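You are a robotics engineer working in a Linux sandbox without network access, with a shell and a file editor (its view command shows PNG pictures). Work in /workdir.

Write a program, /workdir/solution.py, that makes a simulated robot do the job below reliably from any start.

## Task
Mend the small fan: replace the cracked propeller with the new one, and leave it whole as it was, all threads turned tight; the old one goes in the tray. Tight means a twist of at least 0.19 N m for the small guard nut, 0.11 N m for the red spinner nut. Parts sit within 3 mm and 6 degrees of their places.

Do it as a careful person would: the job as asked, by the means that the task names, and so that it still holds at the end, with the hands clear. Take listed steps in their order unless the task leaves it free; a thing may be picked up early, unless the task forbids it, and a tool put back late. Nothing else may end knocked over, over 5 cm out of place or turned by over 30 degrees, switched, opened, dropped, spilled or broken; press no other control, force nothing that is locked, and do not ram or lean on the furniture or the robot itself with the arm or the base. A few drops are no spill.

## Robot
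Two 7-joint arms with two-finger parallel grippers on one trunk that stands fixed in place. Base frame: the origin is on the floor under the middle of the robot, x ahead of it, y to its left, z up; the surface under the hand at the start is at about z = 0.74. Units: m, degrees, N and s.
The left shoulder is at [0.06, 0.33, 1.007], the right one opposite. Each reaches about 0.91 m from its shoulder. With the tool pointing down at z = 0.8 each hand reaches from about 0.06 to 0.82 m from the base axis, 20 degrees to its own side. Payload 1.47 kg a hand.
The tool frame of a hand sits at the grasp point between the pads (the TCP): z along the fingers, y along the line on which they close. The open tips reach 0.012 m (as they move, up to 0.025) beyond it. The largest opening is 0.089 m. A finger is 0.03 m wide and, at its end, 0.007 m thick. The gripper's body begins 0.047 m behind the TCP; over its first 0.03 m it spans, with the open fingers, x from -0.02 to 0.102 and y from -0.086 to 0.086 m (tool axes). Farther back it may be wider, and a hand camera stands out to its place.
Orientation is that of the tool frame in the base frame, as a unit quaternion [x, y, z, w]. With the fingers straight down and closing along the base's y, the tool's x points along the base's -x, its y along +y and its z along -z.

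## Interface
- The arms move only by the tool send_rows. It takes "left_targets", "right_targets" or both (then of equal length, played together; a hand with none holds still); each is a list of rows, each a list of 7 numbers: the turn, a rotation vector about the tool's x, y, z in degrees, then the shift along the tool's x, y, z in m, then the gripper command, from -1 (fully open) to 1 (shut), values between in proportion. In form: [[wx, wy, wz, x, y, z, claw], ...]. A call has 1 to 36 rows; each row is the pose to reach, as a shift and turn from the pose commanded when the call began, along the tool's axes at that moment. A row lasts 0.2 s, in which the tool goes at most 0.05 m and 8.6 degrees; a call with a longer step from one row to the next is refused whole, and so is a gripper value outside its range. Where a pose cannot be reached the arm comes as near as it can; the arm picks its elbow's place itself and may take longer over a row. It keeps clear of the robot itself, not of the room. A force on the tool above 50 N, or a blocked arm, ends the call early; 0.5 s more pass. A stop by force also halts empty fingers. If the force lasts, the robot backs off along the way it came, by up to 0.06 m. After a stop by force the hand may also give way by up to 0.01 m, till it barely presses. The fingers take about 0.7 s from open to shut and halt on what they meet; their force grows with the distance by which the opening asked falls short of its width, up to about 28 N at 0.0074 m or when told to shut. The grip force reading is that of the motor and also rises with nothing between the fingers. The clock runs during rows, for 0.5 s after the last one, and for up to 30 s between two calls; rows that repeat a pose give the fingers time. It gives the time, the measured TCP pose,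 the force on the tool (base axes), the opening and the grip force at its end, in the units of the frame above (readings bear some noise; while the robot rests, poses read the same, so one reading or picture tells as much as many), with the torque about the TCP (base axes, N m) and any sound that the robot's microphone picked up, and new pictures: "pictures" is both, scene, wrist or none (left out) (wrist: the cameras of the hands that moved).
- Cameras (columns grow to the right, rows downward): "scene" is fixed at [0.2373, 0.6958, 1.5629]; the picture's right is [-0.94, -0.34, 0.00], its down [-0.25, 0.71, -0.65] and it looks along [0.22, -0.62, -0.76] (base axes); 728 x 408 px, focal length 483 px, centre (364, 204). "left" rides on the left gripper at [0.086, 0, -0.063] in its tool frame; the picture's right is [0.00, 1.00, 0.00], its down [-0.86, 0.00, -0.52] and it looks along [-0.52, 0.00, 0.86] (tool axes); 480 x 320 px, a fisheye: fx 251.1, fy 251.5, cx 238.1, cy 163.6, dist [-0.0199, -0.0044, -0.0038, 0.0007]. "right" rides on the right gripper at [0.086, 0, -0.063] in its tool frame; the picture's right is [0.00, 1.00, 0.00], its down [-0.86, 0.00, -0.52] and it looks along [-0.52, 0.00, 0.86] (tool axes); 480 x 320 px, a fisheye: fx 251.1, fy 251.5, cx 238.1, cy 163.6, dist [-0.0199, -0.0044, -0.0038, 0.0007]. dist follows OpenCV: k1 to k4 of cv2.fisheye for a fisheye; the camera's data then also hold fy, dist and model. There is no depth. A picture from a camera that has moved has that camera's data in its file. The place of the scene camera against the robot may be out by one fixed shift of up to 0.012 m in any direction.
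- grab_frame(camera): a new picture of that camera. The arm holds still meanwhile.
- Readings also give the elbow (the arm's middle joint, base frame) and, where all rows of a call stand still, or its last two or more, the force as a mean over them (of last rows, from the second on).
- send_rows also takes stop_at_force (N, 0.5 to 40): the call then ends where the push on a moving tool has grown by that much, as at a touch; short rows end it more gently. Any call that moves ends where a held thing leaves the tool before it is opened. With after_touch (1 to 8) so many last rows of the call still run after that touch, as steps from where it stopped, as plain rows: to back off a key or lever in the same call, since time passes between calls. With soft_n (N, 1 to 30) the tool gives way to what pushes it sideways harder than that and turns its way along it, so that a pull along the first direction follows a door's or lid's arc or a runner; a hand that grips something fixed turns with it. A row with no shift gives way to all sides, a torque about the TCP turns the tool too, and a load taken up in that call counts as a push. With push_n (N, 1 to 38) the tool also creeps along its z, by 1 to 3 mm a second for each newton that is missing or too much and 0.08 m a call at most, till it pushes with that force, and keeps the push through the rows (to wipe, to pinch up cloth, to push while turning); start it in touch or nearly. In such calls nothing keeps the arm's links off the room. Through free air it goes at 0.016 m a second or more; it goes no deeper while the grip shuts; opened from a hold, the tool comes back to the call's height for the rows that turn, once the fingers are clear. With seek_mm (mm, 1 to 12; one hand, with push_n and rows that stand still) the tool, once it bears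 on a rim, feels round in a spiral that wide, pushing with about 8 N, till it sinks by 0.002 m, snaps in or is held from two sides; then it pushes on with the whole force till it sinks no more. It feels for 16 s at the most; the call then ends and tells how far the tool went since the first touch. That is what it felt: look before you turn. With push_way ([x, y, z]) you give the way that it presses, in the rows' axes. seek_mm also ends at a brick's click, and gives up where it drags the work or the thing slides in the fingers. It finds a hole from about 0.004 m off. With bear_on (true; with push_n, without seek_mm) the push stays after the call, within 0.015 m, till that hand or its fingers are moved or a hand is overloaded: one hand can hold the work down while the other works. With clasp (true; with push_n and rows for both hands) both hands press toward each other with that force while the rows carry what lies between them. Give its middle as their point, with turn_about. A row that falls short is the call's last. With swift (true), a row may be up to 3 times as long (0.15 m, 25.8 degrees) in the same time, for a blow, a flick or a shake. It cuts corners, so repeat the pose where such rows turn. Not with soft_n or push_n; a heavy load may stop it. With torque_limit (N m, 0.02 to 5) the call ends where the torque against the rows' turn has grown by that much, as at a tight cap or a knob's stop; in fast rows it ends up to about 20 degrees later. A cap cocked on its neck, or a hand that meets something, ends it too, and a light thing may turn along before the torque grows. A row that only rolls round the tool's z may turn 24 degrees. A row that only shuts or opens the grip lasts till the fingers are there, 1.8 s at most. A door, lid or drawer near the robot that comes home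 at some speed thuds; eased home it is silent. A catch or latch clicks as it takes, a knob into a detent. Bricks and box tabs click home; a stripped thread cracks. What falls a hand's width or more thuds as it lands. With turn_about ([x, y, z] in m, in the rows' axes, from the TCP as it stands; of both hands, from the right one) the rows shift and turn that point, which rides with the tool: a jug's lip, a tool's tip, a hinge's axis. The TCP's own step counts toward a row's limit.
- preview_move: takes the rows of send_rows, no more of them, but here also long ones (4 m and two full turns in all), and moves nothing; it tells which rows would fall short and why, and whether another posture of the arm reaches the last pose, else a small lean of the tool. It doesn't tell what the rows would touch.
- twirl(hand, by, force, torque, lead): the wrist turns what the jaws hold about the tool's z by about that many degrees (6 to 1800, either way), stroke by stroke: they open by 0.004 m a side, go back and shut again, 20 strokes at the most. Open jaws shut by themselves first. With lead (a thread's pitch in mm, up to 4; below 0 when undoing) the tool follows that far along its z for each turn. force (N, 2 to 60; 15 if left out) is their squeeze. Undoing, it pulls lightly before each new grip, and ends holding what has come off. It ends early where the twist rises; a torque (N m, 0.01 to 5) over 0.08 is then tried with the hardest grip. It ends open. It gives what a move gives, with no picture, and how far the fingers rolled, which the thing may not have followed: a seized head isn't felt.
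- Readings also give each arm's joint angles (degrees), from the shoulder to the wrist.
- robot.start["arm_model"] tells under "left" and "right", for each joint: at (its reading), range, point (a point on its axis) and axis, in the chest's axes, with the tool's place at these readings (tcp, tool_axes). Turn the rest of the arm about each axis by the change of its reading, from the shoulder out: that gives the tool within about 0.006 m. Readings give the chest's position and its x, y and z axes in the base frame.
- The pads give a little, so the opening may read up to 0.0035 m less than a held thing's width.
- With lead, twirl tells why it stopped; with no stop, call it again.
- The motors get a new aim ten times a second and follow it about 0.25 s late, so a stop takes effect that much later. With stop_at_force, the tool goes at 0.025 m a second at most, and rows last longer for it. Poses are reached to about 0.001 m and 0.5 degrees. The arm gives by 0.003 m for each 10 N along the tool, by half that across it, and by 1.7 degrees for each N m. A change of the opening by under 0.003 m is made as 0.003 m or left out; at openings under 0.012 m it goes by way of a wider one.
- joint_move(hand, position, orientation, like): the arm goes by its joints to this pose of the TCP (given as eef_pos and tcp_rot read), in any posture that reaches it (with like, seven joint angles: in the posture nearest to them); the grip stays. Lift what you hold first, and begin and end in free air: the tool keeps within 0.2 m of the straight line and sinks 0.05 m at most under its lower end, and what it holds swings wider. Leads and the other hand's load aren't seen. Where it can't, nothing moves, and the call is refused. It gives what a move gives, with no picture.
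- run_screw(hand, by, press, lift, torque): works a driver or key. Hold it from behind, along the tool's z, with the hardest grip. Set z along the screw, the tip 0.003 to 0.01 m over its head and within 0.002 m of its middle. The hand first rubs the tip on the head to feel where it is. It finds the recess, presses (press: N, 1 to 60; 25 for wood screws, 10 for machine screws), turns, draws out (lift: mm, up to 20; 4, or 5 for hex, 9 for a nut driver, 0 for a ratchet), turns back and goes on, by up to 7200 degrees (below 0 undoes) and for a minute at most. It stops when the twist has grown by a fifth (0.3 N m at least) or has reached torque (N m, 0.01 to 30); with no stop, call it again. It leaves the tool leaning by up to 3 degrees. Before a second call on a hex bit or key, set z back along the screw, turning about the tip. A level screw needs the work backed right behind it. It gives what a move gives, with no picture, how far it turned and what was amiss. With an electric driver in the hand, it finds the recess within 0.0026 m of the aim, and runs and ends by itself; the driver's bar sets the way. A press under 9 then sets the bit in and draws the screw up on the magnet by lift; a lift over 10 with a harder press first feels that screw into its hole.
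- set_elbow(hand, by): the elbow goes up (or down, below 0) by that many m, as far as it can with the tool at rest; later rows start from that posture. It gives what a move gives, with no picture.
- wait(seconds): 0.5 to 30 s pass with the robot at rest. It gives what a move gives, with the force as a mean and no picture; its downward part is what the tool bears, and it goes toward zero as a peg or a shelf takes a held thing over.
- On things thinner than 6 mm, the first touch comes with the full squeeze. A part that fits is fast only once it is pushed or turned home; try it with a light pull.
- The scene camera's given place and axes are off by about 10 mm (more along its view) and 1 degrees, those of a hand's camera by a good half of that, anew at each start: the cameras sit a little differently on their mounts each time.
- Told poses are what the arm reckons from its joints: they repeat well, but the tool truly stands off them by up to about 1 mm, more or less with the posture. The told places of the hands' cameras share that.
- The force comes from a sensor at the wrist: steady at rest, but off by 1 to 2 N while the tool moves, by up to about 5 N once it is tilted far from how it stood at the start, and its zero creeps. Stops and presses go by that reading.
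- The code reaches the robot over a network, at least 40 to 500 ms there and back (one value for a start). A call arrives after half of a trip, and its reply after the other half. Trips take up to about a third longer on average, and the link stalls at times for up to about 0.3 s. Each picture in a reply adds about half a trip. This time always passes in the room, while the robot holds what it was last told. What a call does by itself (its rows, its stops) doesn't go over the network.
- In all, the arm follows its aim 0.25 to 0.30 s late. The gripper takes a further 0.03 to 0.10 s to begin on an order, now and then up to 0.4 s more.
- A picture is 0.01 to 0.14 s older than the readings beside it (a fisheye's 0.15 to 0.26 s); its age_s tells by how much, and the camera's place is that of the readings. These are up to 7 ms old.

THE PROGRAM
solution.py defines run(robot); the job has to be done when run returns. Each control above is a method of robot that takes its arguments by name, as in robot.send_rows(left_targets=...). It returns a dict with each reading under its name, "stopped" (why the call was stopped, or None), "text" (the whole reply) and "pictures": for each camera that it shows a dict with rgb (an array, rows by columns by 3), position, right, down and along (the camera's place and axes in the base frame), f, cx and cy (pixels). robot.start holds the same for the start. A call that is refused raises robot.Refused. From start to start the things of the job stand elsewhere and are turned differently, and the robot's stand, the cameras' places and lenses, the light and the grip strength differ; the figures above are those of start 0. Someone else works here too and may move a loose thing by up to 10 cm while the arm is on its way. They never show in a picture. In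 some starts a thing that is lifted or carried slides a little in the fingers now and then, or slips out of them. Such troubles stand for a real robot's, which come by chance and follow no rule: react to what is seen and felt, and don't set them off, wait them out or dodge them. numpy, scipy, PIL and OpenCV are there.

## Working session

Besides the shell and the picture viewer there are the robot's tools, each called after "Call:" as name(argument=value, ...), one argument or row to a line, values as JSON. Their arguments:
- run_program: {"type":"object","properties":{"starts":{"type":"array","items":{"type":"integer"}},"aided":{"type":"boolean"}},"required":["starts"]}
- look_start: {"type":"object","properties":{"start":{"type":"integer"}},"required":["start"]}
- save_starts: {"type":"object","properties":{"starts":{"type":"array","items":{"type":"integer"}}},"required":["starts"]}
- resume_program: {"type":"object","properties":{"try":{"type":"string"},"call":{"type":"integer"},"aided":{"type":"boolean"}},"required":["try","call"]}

Start 0 reads:
time: 0.0
left_eef_pos: [0.3733, 0.118, 1.2]
left_tcp_rot: [-0.001, 1.0, 0.0, 0.0]
left_wrist_force: [0.0, -0.1, 0.1]
left_torque: [0.01, 0.0, 0.0]
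left_opening: 0.0888
left_gripper_force: 0.0
left_joint angles: [49.2, -14.1, -12.0, 92.4, -3.0, 101.4, -143.0]
left_elbow: [0.054, 0.3531, 1.304]
right_eef_pos: [0.3515, -0.1724, 1.1455]
right_tcp_rot: [0.0, 1.0, 0.0, 0.0]
right_wrist_force: [0.0, -0.1, 0.1]
right_torque: [0.01, 0.0, 0.0]
right_opening: 0.0888
right_gripper_force: 0.0
right_joint angles: [69.2, -30.9, -27.4, 112.0, -13.8, 95.9, -136.3]
right_elbow: [0.043, -0.4419, 1.2819]
chest position: [0.0001, 0.0001, 1.0071]
chest axes: [[1.0, 0.0004, 0.0], [-0.0004, 1.0, 0.0], [0.0, 0.0, 1.0]]
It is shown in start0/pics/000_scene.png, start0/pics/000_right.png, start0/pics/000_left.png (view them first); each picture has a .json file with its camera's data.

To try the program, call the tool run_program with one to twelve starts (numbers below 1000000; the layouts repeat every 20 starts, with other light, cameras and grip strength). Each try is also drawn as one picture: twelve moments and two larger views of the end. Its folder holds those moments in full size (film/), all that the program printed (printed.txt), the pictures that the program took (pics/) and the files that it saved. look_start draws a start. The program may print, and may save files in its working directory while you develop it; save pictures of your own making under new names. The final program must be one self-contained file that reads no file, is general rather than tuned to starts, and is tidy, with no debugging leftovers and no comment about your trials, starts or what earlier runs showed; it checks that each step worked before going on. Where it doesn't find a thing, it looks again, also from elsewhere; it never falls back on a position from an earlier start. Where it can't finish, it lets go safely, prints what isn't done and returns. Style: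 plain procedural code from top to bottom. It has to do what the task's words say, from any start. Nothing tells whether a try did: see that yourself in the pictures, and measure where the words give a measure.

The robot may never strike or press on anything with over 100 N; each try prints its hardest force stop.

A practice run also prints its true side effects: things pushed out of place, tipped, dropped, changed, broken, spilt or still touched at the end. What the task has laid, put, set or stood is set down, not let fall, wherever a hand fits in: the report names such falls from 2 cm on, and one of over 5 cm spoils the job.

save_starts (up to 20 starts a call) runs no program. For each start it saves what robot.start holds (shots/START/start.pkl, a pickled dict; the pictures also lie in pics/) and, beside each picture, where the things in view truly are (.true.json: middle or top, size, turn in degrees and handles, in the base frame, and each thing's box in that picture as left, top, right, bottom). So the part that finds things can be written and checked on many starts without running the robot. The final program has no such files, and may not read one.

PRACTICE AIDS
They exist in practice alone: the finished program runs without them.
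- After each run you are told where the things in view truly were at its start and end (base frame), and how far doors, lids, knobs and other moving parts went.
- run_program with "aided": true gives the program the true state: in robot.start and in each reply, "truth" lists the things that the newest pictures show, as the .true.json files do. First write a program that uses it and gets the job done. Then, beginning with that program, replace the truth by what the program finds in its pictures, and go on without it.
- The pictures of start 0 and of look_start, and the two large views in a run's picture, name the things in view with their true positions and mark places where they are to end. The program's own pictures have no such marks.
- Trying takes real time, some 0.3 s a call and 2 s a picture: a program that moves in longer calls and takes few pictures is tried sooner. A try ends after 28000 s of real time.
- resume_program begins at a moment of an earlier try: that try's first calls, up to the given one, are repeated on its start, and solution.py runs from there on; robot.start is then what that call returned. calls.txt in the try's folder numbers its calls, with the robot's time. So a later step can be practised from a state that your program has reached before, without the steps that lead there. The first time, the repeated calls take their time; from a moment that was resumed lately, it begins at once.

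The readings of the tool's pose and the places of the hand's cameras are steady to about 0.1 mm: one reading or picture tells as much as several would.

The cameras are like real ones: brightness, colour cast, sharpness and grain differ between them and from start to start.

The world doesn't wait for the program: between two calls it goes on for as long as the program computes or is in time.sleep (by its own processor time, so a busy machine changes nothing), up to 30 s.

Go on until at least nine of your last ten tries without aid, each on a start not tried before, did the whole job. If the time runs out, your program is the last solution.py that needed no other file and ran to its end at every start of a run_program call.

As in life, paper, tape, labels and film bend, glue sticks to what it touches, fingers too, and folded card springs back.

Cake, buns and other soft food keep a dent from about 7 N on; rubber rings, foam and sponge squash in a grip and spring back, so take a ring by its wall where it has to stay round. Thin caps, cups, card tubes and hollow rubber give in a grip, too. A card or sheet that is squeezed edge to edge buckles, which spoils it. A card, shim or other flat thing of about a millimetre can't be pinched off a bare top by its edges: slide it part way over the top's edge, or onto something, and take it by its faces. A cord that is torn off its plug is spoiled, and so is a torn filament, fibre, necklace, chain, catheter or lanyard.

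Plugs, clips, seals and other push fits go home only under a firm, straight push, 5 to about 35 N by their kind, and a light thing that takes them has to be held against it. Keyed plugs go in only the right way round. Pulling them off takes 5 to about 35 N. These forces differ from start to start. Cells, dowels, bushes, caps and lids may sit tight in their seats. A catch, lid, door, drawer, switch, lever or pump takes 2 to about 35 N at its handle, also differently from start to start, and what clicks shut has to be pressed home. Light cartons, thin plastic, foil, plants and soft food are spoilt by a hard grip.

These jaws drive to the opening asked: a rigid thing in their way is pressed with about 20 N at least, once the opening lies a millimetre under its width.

```bash
cd /workdir; ls -laR . | head -50; cat start0/pics/*.json; nproc; free -g; python3 -V; python3 -c "import cv2, scipy, numpy; print(cv2.__version__, scipy.__version__, numpy.__version__)"
```

```text
.:
total 16
drwxr-xr-x  4 agent agent 4096 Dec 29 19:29 .
drwxr-xr-x 22 root  root  4096 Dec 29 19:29 ..
drwxr-xr-x  2 agent agent 4096 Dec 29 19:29 pics
drwxr-xr-x  3 agent agent 4096 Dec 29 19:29 start0

./pics:
total 8
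drwxr-xr-x 2 agent agent 4096 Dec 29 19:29 .
drwxr-xr-x 4 agent agent 4096 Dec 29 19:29 ..

./start0:
total 12
drwxr-xr-x 3 agent agent 4096 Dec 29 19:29 .
drwxr-xr-x 4 agent agent 4096 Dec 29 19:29 ..
drwxr-xr-x 2 agent agent 4096 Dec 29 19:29 pics

./start0/pics:
total 940
drwxr-xr-x 2 agent agent   4096 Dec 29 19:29 .
drwxr-xr-x 3 agent agent   4096 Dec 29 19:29 ..
-rw-r--r-- 1 agent agent    274 Jan  1  1970 000_left.json
-rw-r--r-- 1 agent agent 228051 Jan  1  1970 000_left.png
-rw-r--r-- 1 agent agent    272 Jan  1  1970 000_right.json
-rw-r--r-- 1 agent agent 245859 Jan  1  1970 000_right.png
-rw-r--r-- 1 agent agent    199 Jan  1  1970 000_scene.json
-rw-r--r-- 1 agent agent 462310 Jan  1  1970 000_scene.png
{"position": [0.2871, 0.1187, 1.2635], "right": [-0.0005, 1.0, 0.0014], "down": [0.8557, -0.0003, 0.5175], "along": [0.5175, 0.0015, -0.8557], "f": 251.1, "cx": 238.1, "cy": 163.6, "fy": 251.5, "dist": [-0.0199, -0.0044, -0.0038, 0.0007], "model": "fisheye", "age_s": 0.176}{"position": [0.2652, -0.1722, 1.208], "right": [0.0001, 1.0, 0.001], "down": [0.8559, -0.0006, 0.5172], "along": [0.5172, 0.0008, -0.8559], "f": 251.1, "cx": 238.1, "cy": 163.6, "fy": 251.5, "dist": [-0.0199, -0.0044, -0.0038, 0.0007], "model": "fisheye", "age_s": 0.174}{"position": [0.2373, 0.6958, 1.5629], "right": [-0.9417, -0.3364, 0.0], "down": [-0.2546, 0.7127, -0.6536], "along": [0.2199, -0.6155, -0.7569], "f": 483.3, "cx": 364.0, "cy": 204.0, "age_s": 0.047}2
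               total        used        free      shared  buff/cache   available
Mem:               3           0           3           0           0           3
Swap:              0           0           0
Python 3.13.15
4.12.0 1.16.1 2.3.5
```

View /workdir/start0/pics/000_scene.png

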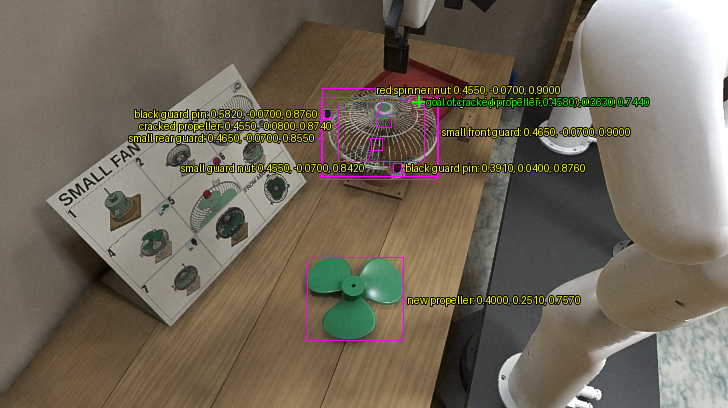

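View /workdir/start0/pics/000_right.png

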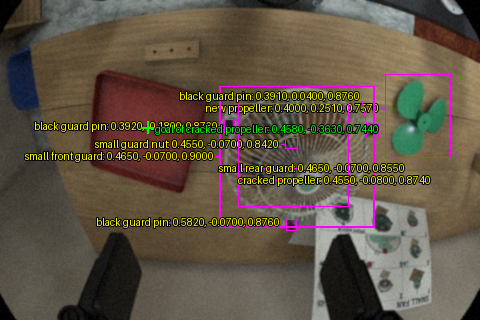

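View /workdir/start0/pics/000_left.png

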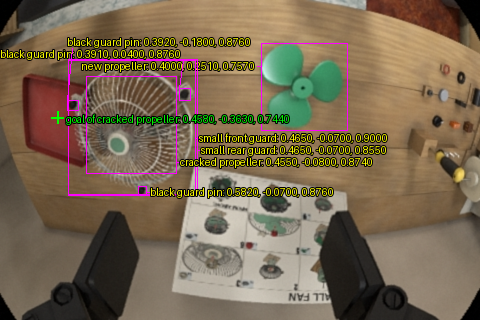

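Call:
save_starts(
  starts=[0,1,2,3,4,5,6,7,8,9,10,11,12,13,14,15,16,17,18,19],
)

```text
shots/0: start.pkl, pics/000_scene.true.json, pics/000_right.true.json, pics/000_left.true.json
shots/1: start.pkl, pics/000_scene.true.json, pics/000_right.true.json, pics/000_left.true.json
shots/2: start.pkl, pics/000_scene.true.json, pics/000_right.true.json, pics/000_left.true.json
shots/3: start.pkl, pics/000_scene.true.json, pics/000_right.true.json, pics/000_left.true.json
shots/4: start.pkl, pics/000_scene.true.json, pics/000_right.true.json, pics/000_left.true.json
shots/5: start.pkl, pics/000_scene.true.json, pics/000_right.true.json, pics/000_left.true.json
shots/6: start.pkl, pics/000_scene.true.json, pics/000_right.true.json, pics/000_left.true.json
shots/7: start.pkl, pics/000_scene.true.json, pics/000_right.true.json, pics/000_left.true.json
shots/8: start.pkl, pics/000_scene.true.json, pics/000_right.true.json, pics/000_left.true.json
shots/9: start.pkl, pics/000_scene.true.json, pics/000_right.true.json, pics/000_left.true.json
shots/10: start.pkl, pics/000_scene.true.json, pics/000_right.true.json, pics/000_left.true.json
shots/11: start.pkl, pics/000_scene.true.json, pics/000_right.true.json, pics/000_left.true.json
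shots/12: start.pkl, pics/000_scene.true.json, pics/000_right.true.json, pics/000_left.true.json
shots/13: start.pkl, pics/000_scene.true.json, pics/000_right.true.json, pics/000_left.true.json
shots/14: start.pkl, pics/000_scene.true.json, pics/000_right.true.json, pics/000_left.true.json
shots/15: start.pkl, pics/000_scene.true.json, pics/000_right.true.json, pics/000_left.true.json
shots/16: start.pkl, pics/000_scene.true.json, pics/000_right.true.json, pics/000_left.true.json
shots/17: start.pkl, pics/000_scene.true.json, pics/000_right.true.json, pics/000_left.true.json
shots/18: start.pkl, pics/000_scene.true.json, pics/000_right.true.json, pics/000_left.true.json
shots/19: start.pkl, pics/000_scene.true.json, pics/000_right.true.json, pics/000_left.true.json
```

```bash
cd /workdir; ls -R shots/0; cat shots/0/pics/000_scene.true.json; echo; cat shots/0/pics/000_right.true.json; echo; python3 -c "
import pickle
d=pickle.load(open('shots/0/start.pkl','rb'))
for k,v in d.items():
    if k=='pictures':
        for c,p in v.items(): print(c,{a:(b if a!='rgb' else b.shape) for a,b in p.items()})
    else: print(k,repr(v))
"
```

```text
shots/0:
pics
start.pkl

shots/0/pics:
000_left.json
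000_left.png
000_left.true.json
000_right.json
000_right.png
000_right.true.json
000_scene.json
000_scene.png
000_scene.true.json
{"time_s": 0.0, "things": [{"name": "new propeller", "centre": [0.4, 0.251, 0.757], "size": [0.174, 0.185, 0.034], "yaw": -138.0, "tilt": 0, "foot_top_z": [0.74, 0.774], "box": [307, 257, 403, 340]}, {"name": "small front guard", "centre": [0.465, -0.07, 0.9], "size": [0.246, 0.254, 0.06], "yaw": -90.0, "tilt": 0, "foot_top_z": [0.87, 0.93], "box": [322, 88, 438, 176]}, {"name": "small rear guard", "centre": [0.465, -0.07, 0.855], "size": [0.25, 0.254, 0.045], "yaw": -90.0, "tilt": 0, "foot_top_z": [0.832, 0.877], "box": [321, 97, 437, 179]}, {"name": "small guard nut", "centre": [0.455, -0.07, 0.842], "size": [0.048, 0.05, 0.014], "yaw": -90.0, "tilt": 0, "foot_top_z": [0.835, 0.849], "box": [371, 138, 382, 150]}, {"name": "red spinner nut", "centre": [0.455, -0.07, 0.9], "size": [0.029, 0.03, 0.018], "yaw": -90.0, "tilt": 0, "foot_top_z": [0.891, 0.909], "box": [376, 117, 391, 127]}, {"name": "black guard pin", "centre": [0.582, -0.07, 0.876], "size": [0.015, 0.015, 0.026], "yaw": -90.0, "tilt": 0, "foot_top_z": [0.863, 0.888], "box": [324, 109, 331, 118]}, {"name": "black guard pin", "centre": [0.391, 0.04, 0.876], "size": [0.015, 0.015, 0.026], "yaw": -90.0, "tilt": 0, "foot_top_z": [0.863, 0.888], "box": [393, 163, 401, 173]}, {"name": "black guard pin", "centre": [0.392, -0.18, 0.876], "size": [0.015, 0.015, 0.026], "yaw": -90.0, "tilt": 0, "foot_top_z": [0.863, 0.888], "box": [421, 97, 428, 106]}, {"name": "cracked propeller", "centre": [0.455, -0.08, 0.874], "size": [0.174, 0.185, 0.034], "yaw": -90.0, "tilt": 0, "foot_top_z": [0.857, 0.891], "box": [338, 101, 424, 161]}, {"name": "guard scrap", "top": [0.458, -0.363, 0.744], "size": [0.229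, 0.219], "yaw": -109.0}]}
{"time_s": 0.0, "things": [{"name": "new propeller", "centre": [0.4, 0.251, 0.757], "size": [0.174, 0.185, 0.034], "yaw": -138.0, "tilt": 0, "foot_top_z": [0.74, 0.774], "box": [385, 74, 450, 157]}, {"name": "small front guard", "centre": [0.465, -0.07, 0.9], "size": [0.246, 0.254, 0.06], "yaw": -90.0, "tilt": 0, "foot_top_z": [0.87, 0.93], "box": [220, 86, 374, 226]}, {"name": "small rear guard", "centre": [0.465, -0.07, 0.855], "size": [0.25, 0.254, 0.045], "yaw": -90.0, "tilt": 0, "foot_top_z": [0.832, 0.877], "box": [219, 86, 373, 227]}, {"name": "small guard nut", "centre": [0.455, -0.07, 0.842], "size": [0.048, 0.05, 0.014], "yaw": -90.0, "tilt": 0, "foot_top_z": [0.835, 0.849], "box": [285, 137, 297, 148]}, {"name": "red spinner nut", "centre": [0.455, -0.07, 0.9], "size": [0.029, 0.03, 0.018], "yaw": -90.0, "tilt": 0, "foot_top_z": [0.891, 0.909]}, {"name": "black guard pin", "centre": [0.582, -0.07, 0.876], "size": [0.015, 0.015, 0.026], "yaw": -90.0, "tilt": 0, "foot_top_z": [0.863, 0.888], "box": [286, 219, 296, 230]}, {"name": "black guard pin", "centre": [0.391, 0.04, 0.876], "size": [0.015, 0.015, 0.026], "yaw": -90.0, "tilt": 0, "foot_top_z": [0.863, 0.888], "box": [366, 124, 378, 137]}, {"name": "black guard pin", "centre": [0.392, -0.18, 0.876], "size": [0.015, 0.015, 0.026], "yaw": -90.0, "tilt": 0, "foot_top_z": [0.863, 0.888], "box": [224, 119, 234, 132]}, {"name": "cracked propeller", "centre": [0.455, -0.08, 0.874], "size": [0.174, 0.185, 0.034], "yaw": -90.0, "tilt": 0, "foot_top_z": [0.857, 0.891], "box": [238, 103, 348, 206]}, {"name": "guard scrap", "top": [0.458, -0.363, 0.744], "size": [0.229, 0.219], "yaw": -109.0}]}
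stopped None
text 'time: 0.0\nleft_eef_pos: [0.3733, 0.118, 1.2]\nleft_tcp_rot: [-0.001, 1.0, 0.0, 0.0]\nleft_wrist_force: [0.0, -0.1, 0.1]\nleft_torque: [0.01, 0.0, 0.0]\nleft_opening: 0.0888\nleft_gripper_force: 0.0\nleft_joint angles: [49.2, -14.1, -12.0, 92.4, -3.0, 101.4, -143.0]\nleft_elbow: [0.054, 0.3531, 1.304]\nright_eef_pos: [0.3515, -0.1724, 1.1455]\nright_tcp_rot: [0.0, 1.0, 0.0, 0.0]\nright_wrist_force: [0.0, -0.1, 0.1]\nright_torque: [0.01, 0.0, 0.0]\nright_opening: 0.0888\nright_gripper_force: 0.0\nright_joint angles: [69.2, -30.9, -27.4, 112.0, -13.8, 95.9, -136.3]\nright_elbow: [0.043, -0.4419, 1.2819]\nchest position: [0.0001, 0.0001, 1.0071]\nchest axes: [[1.0, 0.0004, 0.0], [-0.0004, 1.0, 0.0], [0.0, 0.0, 1.0]]'
time 0.0
left_eef_pos [0.3733, 0.118, 1.2]
left_tcp_rot [-0.001, 1.0, 0.0, 0.0]
left_wrist_force [0.0, -0.1, 0.1]
left_torque [0.01, 0.0, 0.0]
left_opening 0.0888
left_gripper_force 0.0
left_joint angles [49.2, -14.1, -12.0, 92.4, -3.0, 101.4, -143.0]
left_elbow [0.054, 0.3531, 1.304]
right_eef_pos [0.3515, -0.1724, 1.1455]
right_tcp_rot [0.0, 1.0, 0.0, 0.0]
right_wrist_force [0.0, -0.1, 0.1]
right_torque [0.01, 0.0, 0.0]
right_opening 0.0888
right_gripper_force 0.0
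right_joint angles [69.2, -30.9, -27.4, 112.0, -13.8, 95.9, -136.3]
right_elbow [0.043, -0.4419, 1.2819]
chest position [0.0001, 0.0001, 1.0071]
chest axes [[1.0, 0.0004, 0.0], [-0.0004, 1.0, 0.0], [0.0, 0.0, 1.0]]
scene {'position': array([0.2373, 0.6958, 1.5629]), 'right': array([-0.9417, -0.3364,  0.    ]), 'down': array([-0.2546,  0.7127, -0.6536]), 'along': array([ 0.2199, -0.6155, -0.7569]), 'f': 483.3, 'cx': 364.0, 'cy': 204.0, 'age_s': 0.047, 'rgb': (408, 728, 3)}
right {'position': array([ 0.2652, -0.1722,  1.208 ]), 'right': array([1.e-04, 1.e+00, 1.e-03]), 'down': array([ 8.559e-01, -6.000e-04,  5.172e-01]), 'along': array([ 5.172e-01,  8.000e-04, -8.559e-01]), 'f': 251.1, 'cx': 238.1, 'cy': 163.6, 'fy': 251.5, 'dist': array([-0.0199, -0.0044, -0.0038,  0.0007]), 'model': 'fisheye', 'age_s': 0.174, 'rgb': (320, 480, 3)}
left {'position': array([0.2871, 0.1187, 1.2635]), 'right': array([-5.0e-04,  1.0e+00,  1.4e-03]), 'down': array([ 8.557e-01, -3.000e-04,  5.175e-01]), 'along': array([ 0.5175,  0.0015, -0.8557]), 'f': 251.1, 'cx': 238.1, 'cy': 163.6, 'fy': 251.5, 'dist': array([-0.0199, -0.0044, -0.0038,  0.0007]), 'model': 'fisheye', 'age_s': 0.176, 'rgb': (320, 480, 3)}
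arm_model {'left': {'at': [49.17, -14.07, -11.97, 92.43, -2.95, 101.35, -143.0], 'range': [[-175.0, 175.0], [-116.0, 118.0], [-175.0, 175.0], [-3.0, 181.0], [-175.0, 175.0], [-95.0, 178.0], [-175.0, 175.0]], 'point': [[0.06, 0.33, 0.0], [0.06, 0.33, 0.0], [0.0134, 0.3839, 0.2842], [0.0542, 0.3533, 0.2967], [0.3128, 0.1637, 0.4399], [0.3128, 0.1637, 0.4399], [0.3735, 0.118, 0.3429]], 'axis': [[0.0, 0.0, -1.0], [0.7566, 0.6538, 0.0], [0.1589, -0.1839, -0.97], [0.6087, 0.7918, -0.0504], [-0.7834, 0.5897, -0.1965], [0.6014, 0.799, 0.0001], [0.0002, -0.0003, 1.0]], 'slides': [False, False, False, False, False, False, False], 'tcp': [0.3735, 0.118, 0.1931], 'tool_axes': [[-1.0, -0.0006, 0.0002], [-0.0006, 1.0, 0.0003], [-0.0002, 0.0003, -1.0]]}, 'right': {'at': [69.19, -30.95, -27.45, 111.96, -13.77, 95.89, -136.26], 'range': [[-175.0, 175.0], [-116.0, 118.0], [-175.0, 175.0], [-3.0, 181.0], [-175.0, 175.0], [-95.0, 178.0], [-175.0, 175.0]], 'point': [[0.06, -0.33, 0.0], [0.06, -0.33, 0.0], [0.0065, -0.4708, 0.2513], [0.0433, -0.4421, 0.2752], [0.2966, -0.2252, 0.3853], [0.2966, -0.2252, 0.3853], [0.3515, -0.1727, 0.2883]], 'axis': [[0.0, 0.0, 1.0], [-0.9348, 0.3553, 0.0], [-0.1827, -0.4807, 0.8576], [-0.6891, 0.6848, 0.237], [0.7187, 0.6877, 0.1026], [-0.6914, 0.7225, 0.0003], [-0.0003, 0.0001, -1.0]], 'slides': [False, False, False, False, False, False, False], 'tcp': [0.3515, -0.1727, 0.1385], 'tool_axes': [[-1.0, 0.0, 0.0003], [0.0, 1.0, 0.0001], [-0.0003, 0.0001, -1.0]]}}
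```

```bash
cd /workdir; mkdir -p v; python3 -c "
import json,glob
for s in range(20):
    th={}
    for c in ['scene','left','right']:
        d=json.load(open(f'shots/{s}/pics/000_{c}.true.json'))
        for t in d['things']:
            th[(t['name'],tuple(t.get('centre',t.get('top'))))]=t
    print('---',s)
    for k,t in sorted(th.items()):
        print('  ',t['name'],k[1],t['size'],t['yaw'],t.get('foot_top_z'))
" | head -120
python3 -c "
import pickle,cv2,numpy as np
d=pickle.load(open('shots/0/start.pkl','rb'))
for c,p in d['pictures'].items():
    cv2.imwrite(f'v/s0_{c}.png',cv2.resize(p['rgb'][...,::-1],None,fx=2.5 if c=='scene' else 3,fy=2.5 if c=='scene' else 3,interpolation=cv2.INTER_CUBIC))
"
```

```text
--- 0
   black guard pin (0.391, 0.04, 0.876) [0.015, 0.015, 0.026] -90.0 [0.863, 0.888]
   black guard pin (0.392, -0.18, 0.876) [0.015, 0.015, 0.026] -90.0 [0.863, 0.888]
   black guard pin (0.582, -0.07, 0.876) [0.015, 0.015, 0.026] -90.0 [0.863, 0.888]
   cracked propeller (0.455, -0.08, 0.874) [0.174, 0.185, 0.034] -90.0 [0.857, 0.891]
   guard scrap (0.458, -0.363, 0.744) [0.229, 0.219] -109.0 None
   new propeller (0.4, 0.251, 0.757) [0.174, 0.185, 0.034] -138.0 [0.74, 0.774]
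   red spinner nut (0.455, -0.07, 0.9) [0.029, 0.03, 0.018] -90.0 [0.891, 0.909]
   small front guard (0.465, -0.07, 0.9) [0.246, 0.254, 0.06] -90.0 [0.87, 0.93]
   small guard nut (0.455, -0.07, 0.842) [0.048, 0.05, 0.014] -90.0 [0.835, 0.849]
   small rear guard (0.465, -0.07, 0.855) [0.25, 0.254, 0.045] -90.0 [0.832, 0.877]
--- 1
   black guard pin (0.441, -0.08, 0.876) [0.015, 0.015, 0.026] -90.0 [0.863, 0.888]
   black guard pin (0.441, 0.14, 0.876) [0.015, 0.015, 0.026] -90.0 [0.863, 0.888]
   black guard pin (0.632, 0.03, 0.876) [0.015, 0.015, 0.026] -90.0 [0.863, 0.888]
   cracked propeller (0.505, 0.02, 0.874) [0.174, 0.185, 0.034] -90.0 [0.857, 0.891]
   guard scrap (0.673, -0.242, 0.744) [0.229, 0.219] -95.0 None
   new propeller (0.54, 0.278, 0.757) [0.174, 0.185, 0.034] -117.0 [0.74, 0.774]
   red spinner nut (0.505, 0.03, 0.9) [0.029, 0.03, 0.018] -90.0 [0.891, 0.909]
   small front guard (0.515, 0.03, 0.9) [0.246, 0.254, 0.06] -90.0 [0.87, 0.93]
   small guard nut (0.505, 0.03, 0.842) [0.048, 0.05, 0.014] -90.0 [0.835, 0.849]
   small rear guard (0.515, 0.03, 0.855) [0.25, 0.254, 0.045] -90.0 [0.832, 0.877]
--- 2
   black guard pin (0.491, -0.03, 0.876) [0.015, 0.015, 0.026] -90.0 [0.863, 0.888]
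   black guard pin (0.491, 0.19, 0.876) [0.015, 0.015, 0.026] -90.0 [0.863, 0.888]
   black guard pin (0.682, 0.08, 0.876) [0.015, 0.015, 0.026] -90.0 [0.863, 0.888]
   cracked propeller (0.555, 0.07, 0.874) [0.174, 0.185, 0.034] -90.0 [0.857, 0.891]
   guard scrap (0.639, -0.14, 0.744) [0.229, 0.219] -97.0 None
   new propeller (0.535, 0.351, 0.757) [0.174, 0.185, 0.034] -134.0 [0.74, 0.774]
   red spinner nut (0.555, 0.08, 0.9) [0.029, 0.03, 0.018] -90.0 [0.891, 0.909]
   small front guard (0.565, 0.08, 0.9) [0.246, 0.254, 0.06] -90.0 [0.87, 0.93]
   small guard nut (0.555, 0.08, 0.842) [0.048, 0.05, 0.014] -90.0 [0.835, 0.849]
   small rear guard (0.565, 0.08, 0.855) [0.25, 0.254, 0.045] -90.0 [0.832, 0.877]
--- 3
   black guard pin (0.391, 0.14, 0.876) [0.015, 0.015, 0.026] -90.0 [0.863, 0.888]
   black guard pin (0.392, -0.08, 0.876) [0.015, 0.015, 0.026] -90.0 [0.863, 0.888]
   black guard pin (0.582, 0.03, 0.876) [0.015, 0.015, 0.026] -90.0 [0.863, 0.888]
   cracked propeller (0.455, 0.02, 0.874) [0.174, 0.185, 0.034] -90.0 [0.857, 0.891]
   guard scrap (0.615, -0.283, 0.744) [0.229, 0.219] -88.0 None
   new propeller (0.42, 0.304, 0.757) [0.174, 0.185, 0.034] -153.0 [0.74, 0.774]
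   red spinner nut (0.455, 0.03, 0.9) [0.029, 0.03, 0.018] -90.0 [0.891, 0.909]
   small front guard (0.465, 0.03, 0.9) [0.246, 0.254, 0.06] -90.0 [0.87, 0.93]
   small guard nut (0.455, 0.03, 0.842) [0.048, 0.05, 0.014] -90.0 [0.835, 0.849]
   small rear guard (0.465, 0.03, 0.855) [0.25, 0.254, 0.045] -90.0 [0.832, 0.877]
--- 4
   black guard pin (0.491, 0.04, 0.876) [0.015, 0.015, 0.026] -90.0 [0.863, 0.888]
   black guard pin (0.492, -0.18, 0.876) [0.015, 0.015, 0.026] -90.0 [0.863, 0.888]
   black guard pin (0.682, -0.07, 0.876) [0.015, 0.015, 0.026] -90.0 [0.863, 0.888]
   cracked propeller (0.555, -0.08, 0.874) [0.174, 0.185, 0.034] -90.0 [0.857, 0.891]
   guard scrap (0.722, -0.399, 0.744) [0.229, 0.219] -96.0 None
   new propeller (0.576, 0.21, 0.757) [0.174, 0.185, 0.034] -21.0 [0.74, 0.774]
   red spinner nut (0.555, -0.07, 0.9) [0.029, 0.03, 0.018] -90.0 [0.891, 0.909]
   small front guard (0.565, -0.07, 0.9) [0.246, 0.254, 0.06] -90.0 [0.87, 0.93]
   small guard nut (0.555, -0.07, 0.842) [0.048, 0.05, 0.014] -90.0 [0.835, 0.849]
   small rear guard (0.565, -0.07, 0.855) [0.25, 0.254, 0.045] -90.0 [0.832, 0.877]
--- 5
   black guard pin (0.491, -0.08, 0.876) [0.015, 0.015, 0.026] -90.0 [0.863, 0.888]
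   black guard pin (0.491, 0.14, 0.876) [0.015, 0.015, 0.026] -90.0 [0.863, 0.888]
   black guard pin (0.682, 0.03, 0.876) [0.015, 0.015, 0.026] -90.0 [0.863, 0.888]
   cracked propeller (0.555, 0.02, 0.874) [0.174, 0.185, 0.034] -90.0 [0.857, 0.891]
   guard scrap (0.6, -0.248, 0.744) [0.229, 0.219] -93.0 None
   new propeller (0.587, 0.399, 0.757) [0.174, 0.185, 0.034] -84.0 [0.74, 0.774]
   red spinner nut (0.555, 0.03, 0.9) [0.029, 0.03, 0.018] -90.0 [0.891, 0.909]
   small front guard (0.565, 0.03, 0.9) [0.246, 0.254, 0.06] -90.0 [0.87, 0.93]
   small rear guard (0.565, 0.03, 0.855) [0.25, 0.254, 0.045] -90.0 [0.832, 0.877]
--- 6
   black guard pin (0.441, 0.09, 0.876) [0.015, 0.015, 0.026] -90.0 [0.863, 0.888]
   black guard pin (0.442, -0.13, 0.876) [0.015, 0.015, 0.026] -90.0 [0.863, 0.888]
   black guard pin (0.632, -0.02, 0.876) [0.015, 0.015, 0.026] -90.0 [0.863, 0.888]
   cracked propeller (0.505, -0.03, 0.874) [0.174, 0.185, 0.034] -90.0 [0.857, 0.891]
   guard scrap (0.484, -0.395, 0.744) [0.229, 0.219] -124.0 None
   new propeller (0.511, 0.295, 0.757) [0.174, 0.185, 0.034] -5.0 [0.74, 0.774]
   red spinner nut (0.505, -0.02, 0.9) [0.029, 0.03, 0.018] -90.0 [0.891, 0.909]
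   small front guard (0.515, -0.02, 0.9) [0.246, 0.254, 0.06] -90.0 [0.87, 0.93]
   small guard nut (0.505, -0.02, 0.842) [0.048, 0.05, 0.014] -90.0 [0.835, 0.849]
   small rear guard (0.515, -0.02, 0.855) [0.25, 0.254, 0.045] -90.0 [0.832, 0.877]
--- 7
   black guard pin (0.541, 0.14, 0.876) [0.015, 0.015, 0.026] -90.0 [0.863, 0.888]
   black guard pin (0.542, -0.08, 0.876) [0.015, 0.015, 0.026] -90.0 [0.863, 0.888]
   black guard pin (0.732, 0.03, 0.876) [0.015, 0.015, 0.026] -90.0 [0.863, 0.888]
   cracked propeller (0.605, 0.02, 0.874) [0.174, 0.185, 0.034] -90.0 [0.857, 0.891]
   guard scrap (0.666, -0.316, 0.744) [0.229, 0.219] -116.0 None
   new propeller (0.532, 0.327, 0.757) [0.174, 0.185, 0.034] -2.0 [0.74, 0.774]
   red spinner nut (0.605, 0.03, 0.9) [0.029, 0.03, 0.018] -90.0 [0.891, 0.909]
   small front guard (0.615, 0.03, 0.9) [0.246, 0.254, 0.06] -90.0 [0.87, 0.93]
   small guard nut (0.605, 0.03, 0.842) [0.048, 0.05, 0.014] -90.0 [0.835, 0.849]
   small rear guard (0.615, 0.03, 0.855) [0.25, 0.254, 0.045] -90.0 [0.832, 0.877]
--- 8
   black guard pin (0.491, -0.08, 0.876) [0.015, 0.015, 0.026] -90.0 [0.863, 0.888]
   black guard pin (0.491, 0.14, 0.876) [0.015, 0.015, 0.026] -90.0 [0.863, 0.888]
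   black guard pin (0.682, 0.03, 0.876) [0.015, 0.015, 0.026] -90.0 [0.863, 0.888]
   cracked propeller (0.555, 0.02, 0.874) [0.174, 0.185, 0.034] -90.0 [0.857, 0.891]
   guard scrap (0.689, -0.236, 0.744) [0.229, 0.219] -85.0 None
   new propeller (0.499, 0.286, 0.757) [0.174, 0.185, 0.034] 6.0 [0.74, 0.774]
   red spinner nut (0.555, 0.03, 0.9) [0.029, 0.03, 0.018] -90.0 [0.891, 0.909]
   small front guard (0.565, 0.03, 0.9) [0.246, 0.254, 0.06] -90.0 [0.87, 0.93]
   small guard nut (0.555, 0.03, 0.842) [0.048, 0.05, 0.014] -90.0 [0.835, 0.849]
   small rear guard (0.565, 0.03, 0.855) [0.25, 0.254, 0.045] -90.0 [0.832, 0.877]
--- 9
   black guard pin (0.391, 0.04, 0.876) [0.015, 0.015, 0.026] -90.0 [0.863, 0.888]
   black guard pin (0.392, -0.18, 0.876) [0.015, 0.015, 0.026] -90.0 [0.863, 0.888]
   black guard pin (0.582, -0.07, 0.876) [0.015, 0.015, 0.026] -90.0 [0.863, 0.888]
   cracked propeller (0.455, -0.08, 0.874) [0.174, 0.185, 0.034] -90.0 [0.857, 0.891]
   guard scrap (0.526, -0.342, 0.744) [0.229, 0.219] -58.0 None
   new propeller (0.377, 0.289, 0.757) [0.174, 0.185, 0.034] 108.0 [0.74, 0.774]
   red spinner nut (0.455, -0.07, 0.9) [0.029, 0.03, 0.018] -90.0 [0.891, 0.909]
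   small front guard (0.465, -0.07, 0.9) [0.246, 0.254, 0.06] -90.0 [0.87, 0.93]
   small guard nut (0.455, -0.07, 0.842) [0.048, 0.05, 0.014] -90.0 [0.835, 0.849]
   small rear guard (0.465, -0.07, 0.855) [0.25, 0.254, 0.045] -90.0 [0.832, 0.877]
--- 10
   black guard pin (0.391, 0.14, 0.876) [0.015, 0.015, 0.026] -90.0 [0.863, 0.888]
   black guard pin (0.392, -0.08, 0.876) [0.015, 0.015, 0.026] -90.0 [0.863, 0.888]
   black guard pin (0.582, 0.03, 0.876) [0.015, 0.015, 0.026] -90.0 [0.863, 0.888]
   cracked propeller (0.455, 0.02, 0.874) [0.174, 0.185, 0.034] -90.0 [0.857, 0.891]
   guard scrap (0.463, -0.192, 0.744) [0.229, 0.219] -91.0 None
   new propeller (0.436, 0.39, 0.757) [0.174, 0.185, 0.034] 157.0 [0.74, 0.774]
   red spinner nut (0.455, 0.03, 0.9) [0.029, 0.03, 0.018] -90.0 [0.891, 0.909]
   small front guard (0.465, 0.03, 0.9) [0.246, 0.254, 0.06] -90.0 [0.87, 0.93]
   small guard nut (0.455, 0.03, 0.842) [0.048, 0.05, 0.014] -90.0 [0.835, 0.849]
   small rear guard (0.465, 0.03, 0.855) [0.25, 0.254, 0.045] -90.0 [0.832, 0.877]
```

View /workdir/v/s0_scene.png

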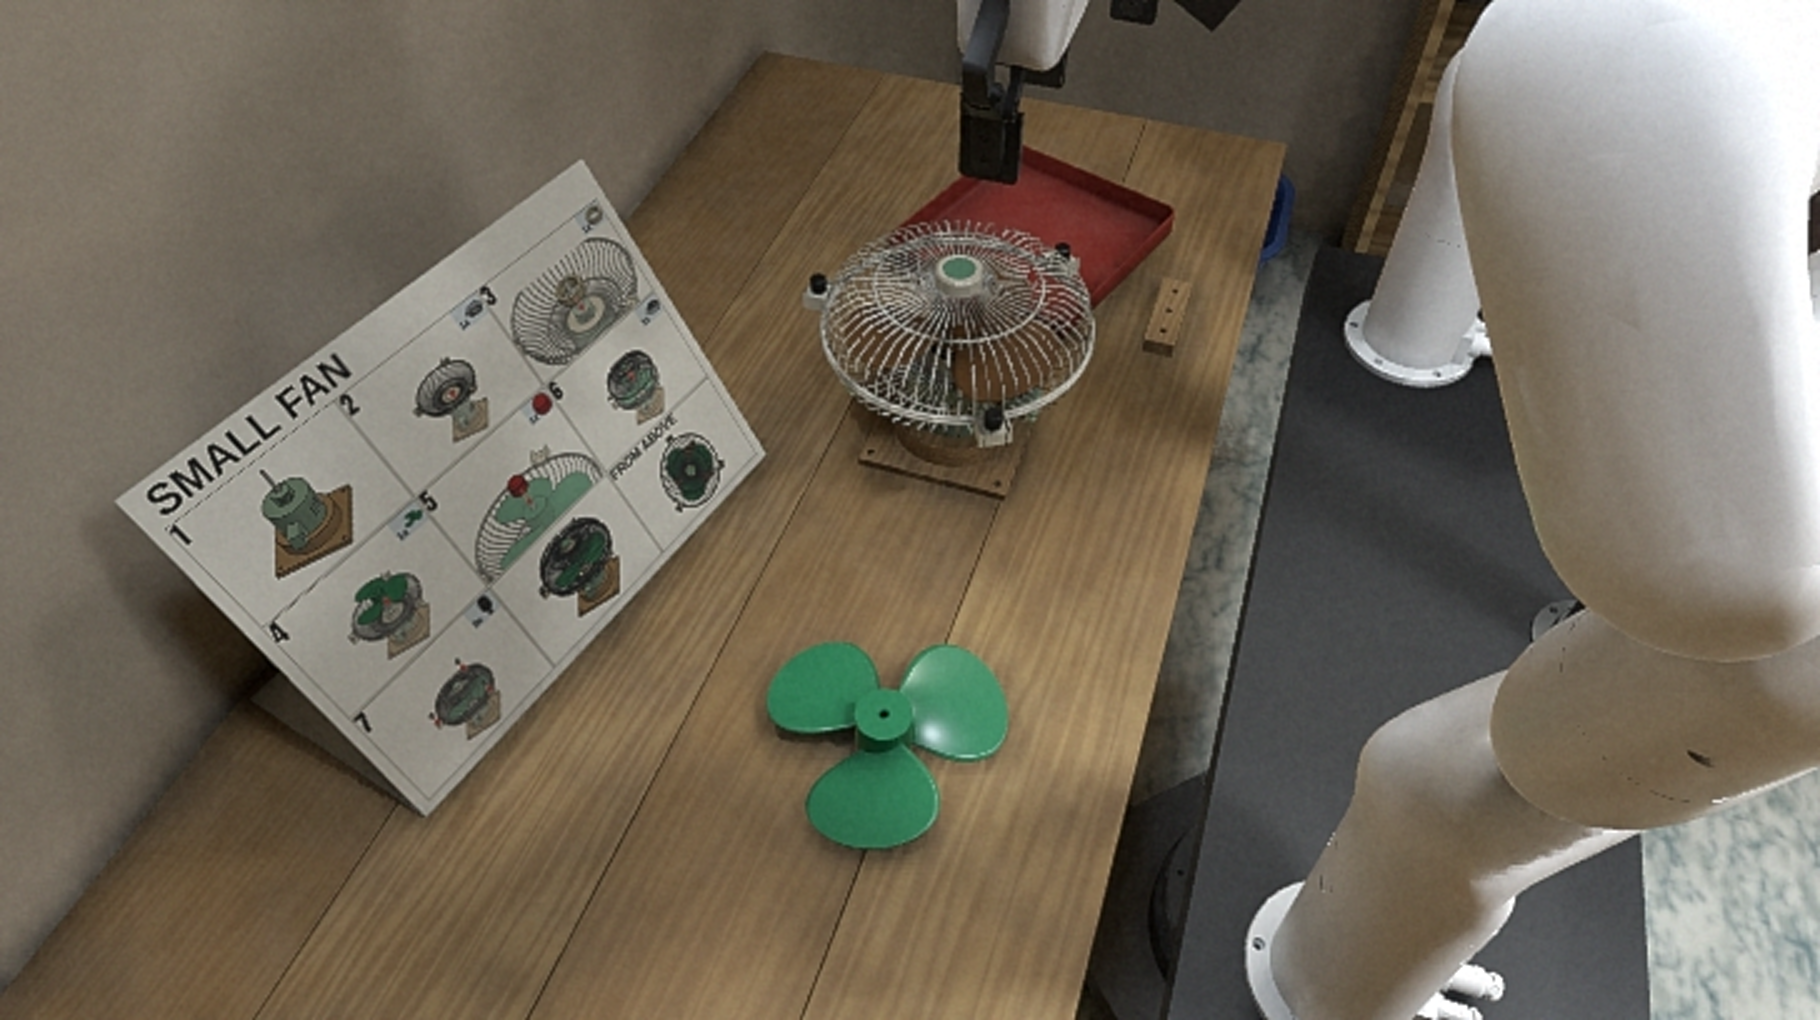

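View /workdir/v/s0_left.png

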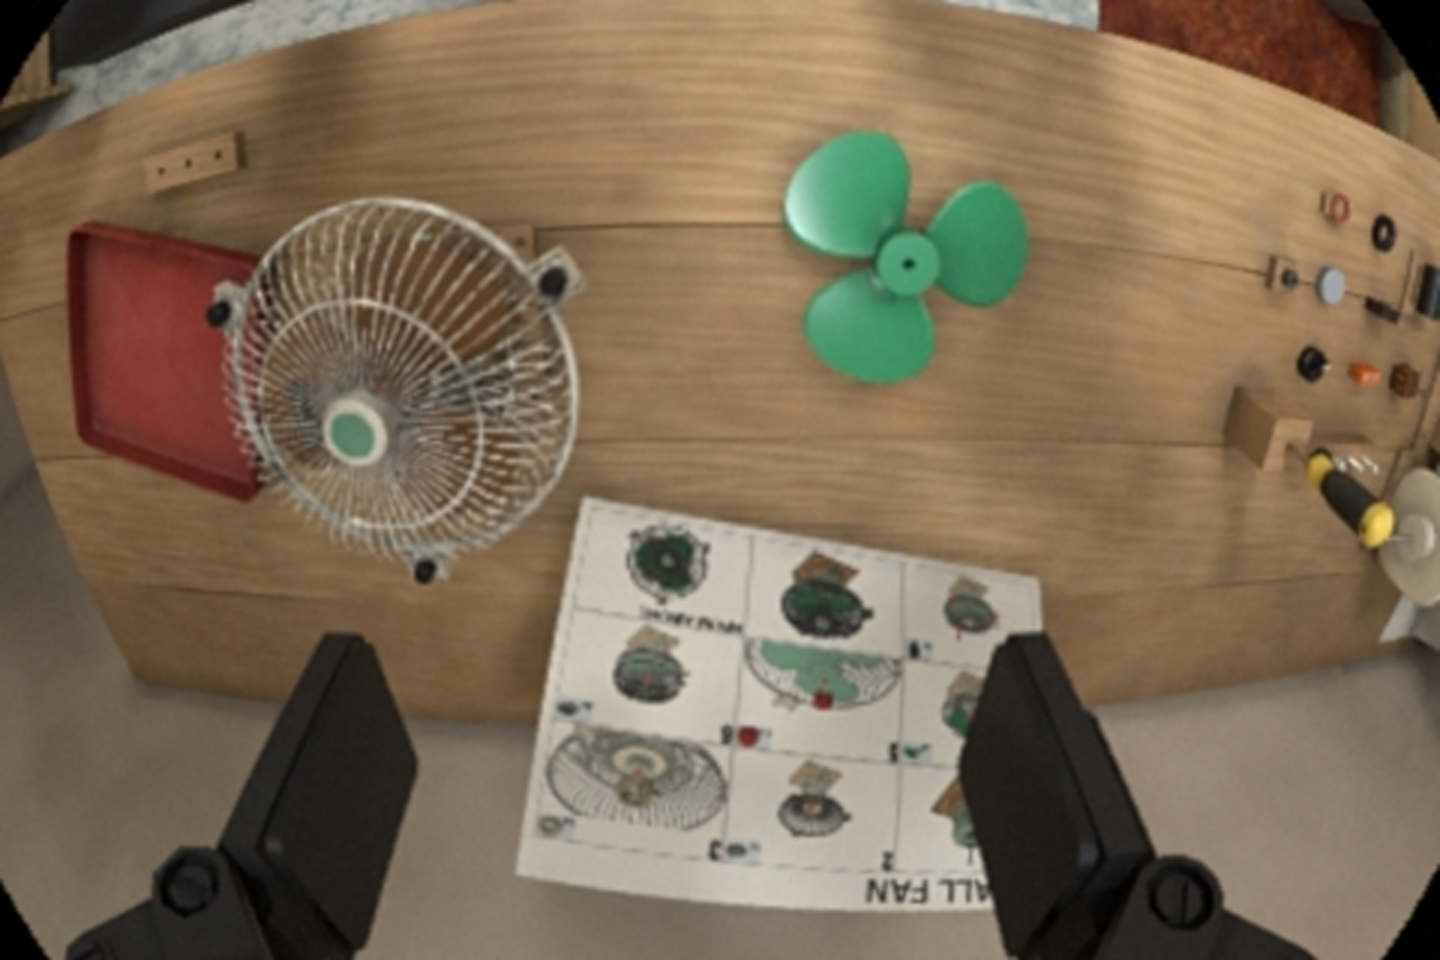

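```bash
cd /workdir; python3 -c "
import pickle,cv2,numpy as np
for cam in ['scene','left','right']:
  for part in range(2):
    ims=[]
    for s in range(part*10,part*10+10):
        d=pickle.load(open(f'shots/{s}/start.pkl','rb'))
        im=d['pictures'][cam]['rgb'][...,::-1].copy()
        cv2.putText(im,str(s),(10,30),0,1,(0,255,255),2)
        ims.append(im)
    n=3 if cam=='scene' else 4
    while len(ims)%n: ims.append(ims[0]*0)
    cv2.imwrite(f'v/sheet_{cam}_{part}.png',np.vstack([np.hstack(ims[i:i+n]) for i in range(0,len(ims),n)]))
for s in range(20):
    d=pickle.load(open(f'shots/{s}/start.pkl','rb'))
    print(s,d['left_eef_pos'],d['right_eef_pos'],d['left_tcp_rot'],d['right_tcp_rot'],d['chest position'],d['pictures']['scene']['position'],d['pictures']['scene']['f'],d['pictures']['left']['f'],d['pictures']['right']['f'])
import json
for s in range(20):
    th={}
    for c in ['scene','left','right']:
        d=json.load(open(f'shots/{s}/pics/000_{c}.true.json'))
        for t in d['things']:
            th[t['name']]=t
    print(s,[(k[:8],t.get('centre',t.get('top'))[:3],t['yaw']) for k,t in sorted(th.items()) if k in('red spinner nut','new propeller','guard scrap')], set(th)-{'black guard pin','cracked propeller','guard scrap','new propeller','red spinner nut','small front guard','small guard nut','small rear guard'})
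"
```

```text
0 [0.3733, 0.118, 1.2] [0.3515, -0.1724, 1.1455] [-0.001, 1.0, 0.0, 0.0] [0.0, 1.0, 0.0, 0.0] [0.0001, 0.0001, 1.0071] [0.2373 0.6958 1.5629] 483.3 251.1 251.1
1 [0.3614, 0.1527, 1.1362] [0.3755, -0.1111, 1.1075] [-0.001, 1.0, 0.0, 0.0] [-0.002, 1.0, 0.0, 0.001] [-0.0, 0.0, 1.007] [-0.029  -0.0048  2.1959] 560.5 251.1 251.1
2 [0.3156, 0.2321, 1.1522] [0.3798, -0.0953, 1.1609] [-0.004, 1.0, -0.002, -0.002] [0.0, 1.0, 0.0, 0.0] [0.0001, -0.0001, 1.0071] [0.1863 0.0677 1.8551] 560.5 251.1 251.1
3 [0.3596, 0.1532, 1.1209] [0.3603, -0.1534, 1.1747] [0.0, 1.0, 0.001, -0.001] [0.0, 1.0, 0.0, 0.0] [-0.0001, -0.0, 1.0069] [0.2021 0.8357 1.4721] 432.2 251.1 251.1
4 [0.3708, 0.1279, 1.1958] [0.3314, -0.2087, 1.1757] [-0.003, 1.0, 0.0, -0.001] [0.0, 1.0, -0.001, -0.001] [0.0001, -0.0, 1.007] [ 0.282  -0.1704  1.9442] 560.5 251.1 251.1
5 [0.3497, 0.1761, 1.1543] [0.3799, -0.0962, 1.1612] [0.0, 1.0, 0.0, 0.0] [0.001, 1.0, -0.001, -0.001] [-0.0001, 0.0, 1.007] [0.1045 0.0105 2.2228] 560.5 251.1 251.1
6 [0.371, 0.1256, 1.1103] [0.3547, -0.1666, 1.1339] [0.0, 1.0, 0.0, 0.0] [0.0, 1.0, 0.0, 0.0] [0.0001, 0.0001, 1.0071] [0.0168 0.8593 1.8179] 560.5 251.1 251.1
7 [0.3558, 0.1639, 1.1729] [0.3702, -0.1273, 1.1976] [-0.001, 1.0, 0.0, 0.0] [0.0, 1.0, 0.0, 0.001] [0.0001, -0.0, 1.0071] [0.3142 0.193  1.9304] 560.5 251.1 251.1
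8 [0.3494, 0.1764, 1.1089] [0.3797, -0.0966, 1.1504] [0.0, 1.0, 0.0, 0.0] [0.0, 1.0, 0.0, 0.0] [-0.0, 0.0001, 1.0069] [0.2797 0.2402 1.8753] 467.6 251.1 251.1
9 [0.3759, 0.1086, 1.2085] [0.3426, -0.1912, 1.1994] [-0.001, 1.0, -0.003, 0.0] [0.0, 1.0, 0.001, 0.001] [-0.0001, -0.0001, 1.0069] [-0.0109 -0.8772  1.3625] 560.5 251.1 251.1
10 [0.3857, 0.2552, 1.1119] [0.3697, -0.1276, 1.1581] [0.001, 1.0, 0.001, 0.0] [-0.001, 1.0, 0.0, 0.0] [-0.0001, 0.0002, 1.0071] [0.2222 0.8232 1.5451] 488.6 251.1 251.1
11 [0.3408, 0.1931, 1.108] [0.3762, -0.1084, 1.1688] [0.0, 1.0, 0.0, 0.0] [0.0, 1.0, 0.0, 0.0] [0.0001, -0.0001, 1.007] [0.1935 0.0932 1.9304] 560.5 251.1 251.1
12 [0.3423, 0.1891, 1.1787] [0.3543, -0.1665, 1.172] [-0.003, 1.0, -0.001, -0.003] [-0.001, 1.0, -0.001, 0.0] [-0.0001, -0.0, 1.0069] [0.187  0.0604 1.897 ] 560.5 251.1 251.1
13 [0.3413, 0.1926, 1.2109] [0.3756, -0.1105, 1.2095] [0.001, 1.0, 0.0, 0.0] [0.0, 1.0, 0.0, 0.001] [0.0, -0.0, 1.007] [ 0.17   -0.0513  1.9525] 560.5 251.1 251.1
14 [0.3843, 0.0768, 1.2007] [0.3575, -0.2935, 1.1232] [-0.002, 1.0, 0.0, -0.001] [0.0, 1.0, 0.002, 0.001] [0.0, -0.0002, 1.007] [-0.1392  0.9559  1.287 ] 560.5 251.1 251.1
15 [0.3364, 0.2002, 1.1562] [0.3534, -0.1692, 1.1799] [0.0, 1.0, 0.001, -0.001] [0.0, 1.0, 0.0, 0.0] [0.0, -0.0, 1.0071] [ 0.2993 -0.1639  1.8777] 560.5 251.1 251.1
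16 [0.3517, 0.1724, 1.2066] [0.3731, -0.1186, 1.1638] [-0.001, 1.0, 0.0, 0.001] [0.0, 1.0, 0.0, 0.0] [0.0001, -0.0001, 1.0069] [ 0.0542 -0.1173  2.2279] 560.5 251.1 251.1
17 [0.3567, 0.1617, 1.1577] [0.3672, -0.1363, 1.14] [0.0, 1.0, 0.0, 0.0] [0.0, 1.0, 0.0, -0.001] [0.0001, 0.0001, 1.0073] [0.188  1.1337 1.6817] 560.5 251.1 251.1
18 [0.3459, 0.1833, 1.1458] [0.3749, -0.1132, 1.1872] [0.001, 1.0, 0.0, 0.0] [0.0, 1.0, 0.0, 0.0] [-0.0, -0.0, 1.0069] [-0.047  -0.7125  1.3409] 560.5 251.1 251.1
19 [0.3592, 0.1551, 1.1114] [0.3702, -0.1275, 1.1904] [0.001, 1.0, -0.001, -0.001] [-0.001, 1.0, 0.0, 0.0] [-0.0, 0.0001, 1.0069] [0.0685 0.0338 1.8464] 560.5 251.1 251.1
0 [('guard sc', [0.458, -0.363, 0.744], -109.0), ('new prop', [0.4, 0.251, 0.757], -138.0), ('red spin', [0.455, -0.07, 0.9], -90.0)] set()
1 [('guard sc', [0.673, -0.242, 0.744], -95.0), ('new prop', [0.54, 0.278, 0.757], -117.0), ('red spin', [0.505, 0.03, 0.9], -90.0)] set()
2 [('guard sc', [0.639, -0.14, 0.744], -97.0), ('new prop', [0.535, 0.351, 0.757], -134.0), ('red spin', [0.555, 0.08, 0.9], -90.0)] set()
3 [('guard sc', [0.615, -0.283, 0.744], -88.0), ('new prop', [0.42, 0.304, 0.757], -153.0), ('red spin', [0.455, 0.03, 0.9], -90.0)] set()
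4 [('guard sc', [0.722, -0.399, 0.744], -96.0), ('new prop', [0.576, 0.21, 0.757], -21.0), ('red spin', [0.555, -0.07, 0.9], -90.0)] set()
5 [('guard sc', [0.6, -0.248, 0.744], -93.0), ('new prop', [0.587, 0.399, 0.757], -84.0), ('red spin', [0.555, 0.03, 0.9], -90.0)] set()
6 [('guard sc', [0.484, -0.395, 0.744], -124.0), ('new prop', [0.511, 0.295, 0.757], -5.0), ('red spin', [0.505, -0.02, 0.9], -90.0)] set()
7 [('guard sc', [0.666, -0.316, 0.744], -116.0), ('new prop', [0.532, 0.327, 0.757], -2.0), ('red spin', [0.605, 0.03, 0.9], -90.0)] set()
8 [('guard sc', [0.689, -0.236, 0.744], -85.0), ('new prop', [0.499, 0.286, 0.757], 6.0), ('red spin', [0.555, 0.03, 0.9], -90.0)] set()
9 [('guard sc', [0.526, -0.342, 0.744], -58.0), ('new prop', [0.377, 0.289, 0.757], 108.0), ('red spin', [0.455, -0.07, 0.9], -90.0)] set()
10 [('guard sc', [0.463, -0.192, 0.744], -91.0), ('new prop', [0.436, 0.39, 0.757], 157.0), ('red spin', [0.455, 0.03, 0.9], -90.0)] {'tray'}
11 [('guard sc', [0.679, -0.274, 0.744], -89.0), ('new prop', [0.485, 0.367, 0.757], -70.0), ('red spin', [0.555, 0.08, 0.9], -90.0)] set()
12 [('guard sc', [0.601, -0.266, 0.744], -62.0), ('new prop', [0.543, 0.301, 0.757], -147.0), ('red spin', [0.555, -0.02, 0.9], -90.0)] set()
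13 [('guard sc', [0.668, -0.301, 0.744], -94.0), ('new prop', [0.473, 0.413, 0.757], 91.0)] set()
14 [('guard sc', [0.475, -0.499, 0.744], -72.0), ('new prop', [0.447, 0.149, 0.757], 83.0), ('red spin', [0.455, -0.12, 0.9], -90.0)] {'tray'}
15 [('guard sc', [0.573, -0.282, 0.744], -105.0), ('new prop', [0.687, 0.223, 0.757], -95.0), ('red spin', [0.605, 0.03, 0.9], -90.0)] set()
16 [('guard sc', [0.568, -0.268, 0.744], -74.0), ('new prop', [0.481, 0.244, 0.757], -68.0), ('red spin', [0.505, 0.03, 0.9], -90.0)] set()
17 [('guard sc', [0.637, -0.302, 0.744], -61.0), ('new prop', [0.47, 0.329, 0.757], 151.0), ('red spin', [0.505, 0.03, 0.9], -90.0)] set()
18 [('guard sc', [0.591, -0.223, 0.744], -88.0), ('new prop', [0.452, 0.231, 0.757], -76.0), ('red spin', [0.455, -0.02, 0.9], -90.0)] set()
19 [('guard sc', [0.527, -0.332, 0.744], -92.0), ('new prop', [0.415, 0.291, 0.757], -84.0), ('red spin', [0.505, -0.02, 0.9], -90.0)] set()
```

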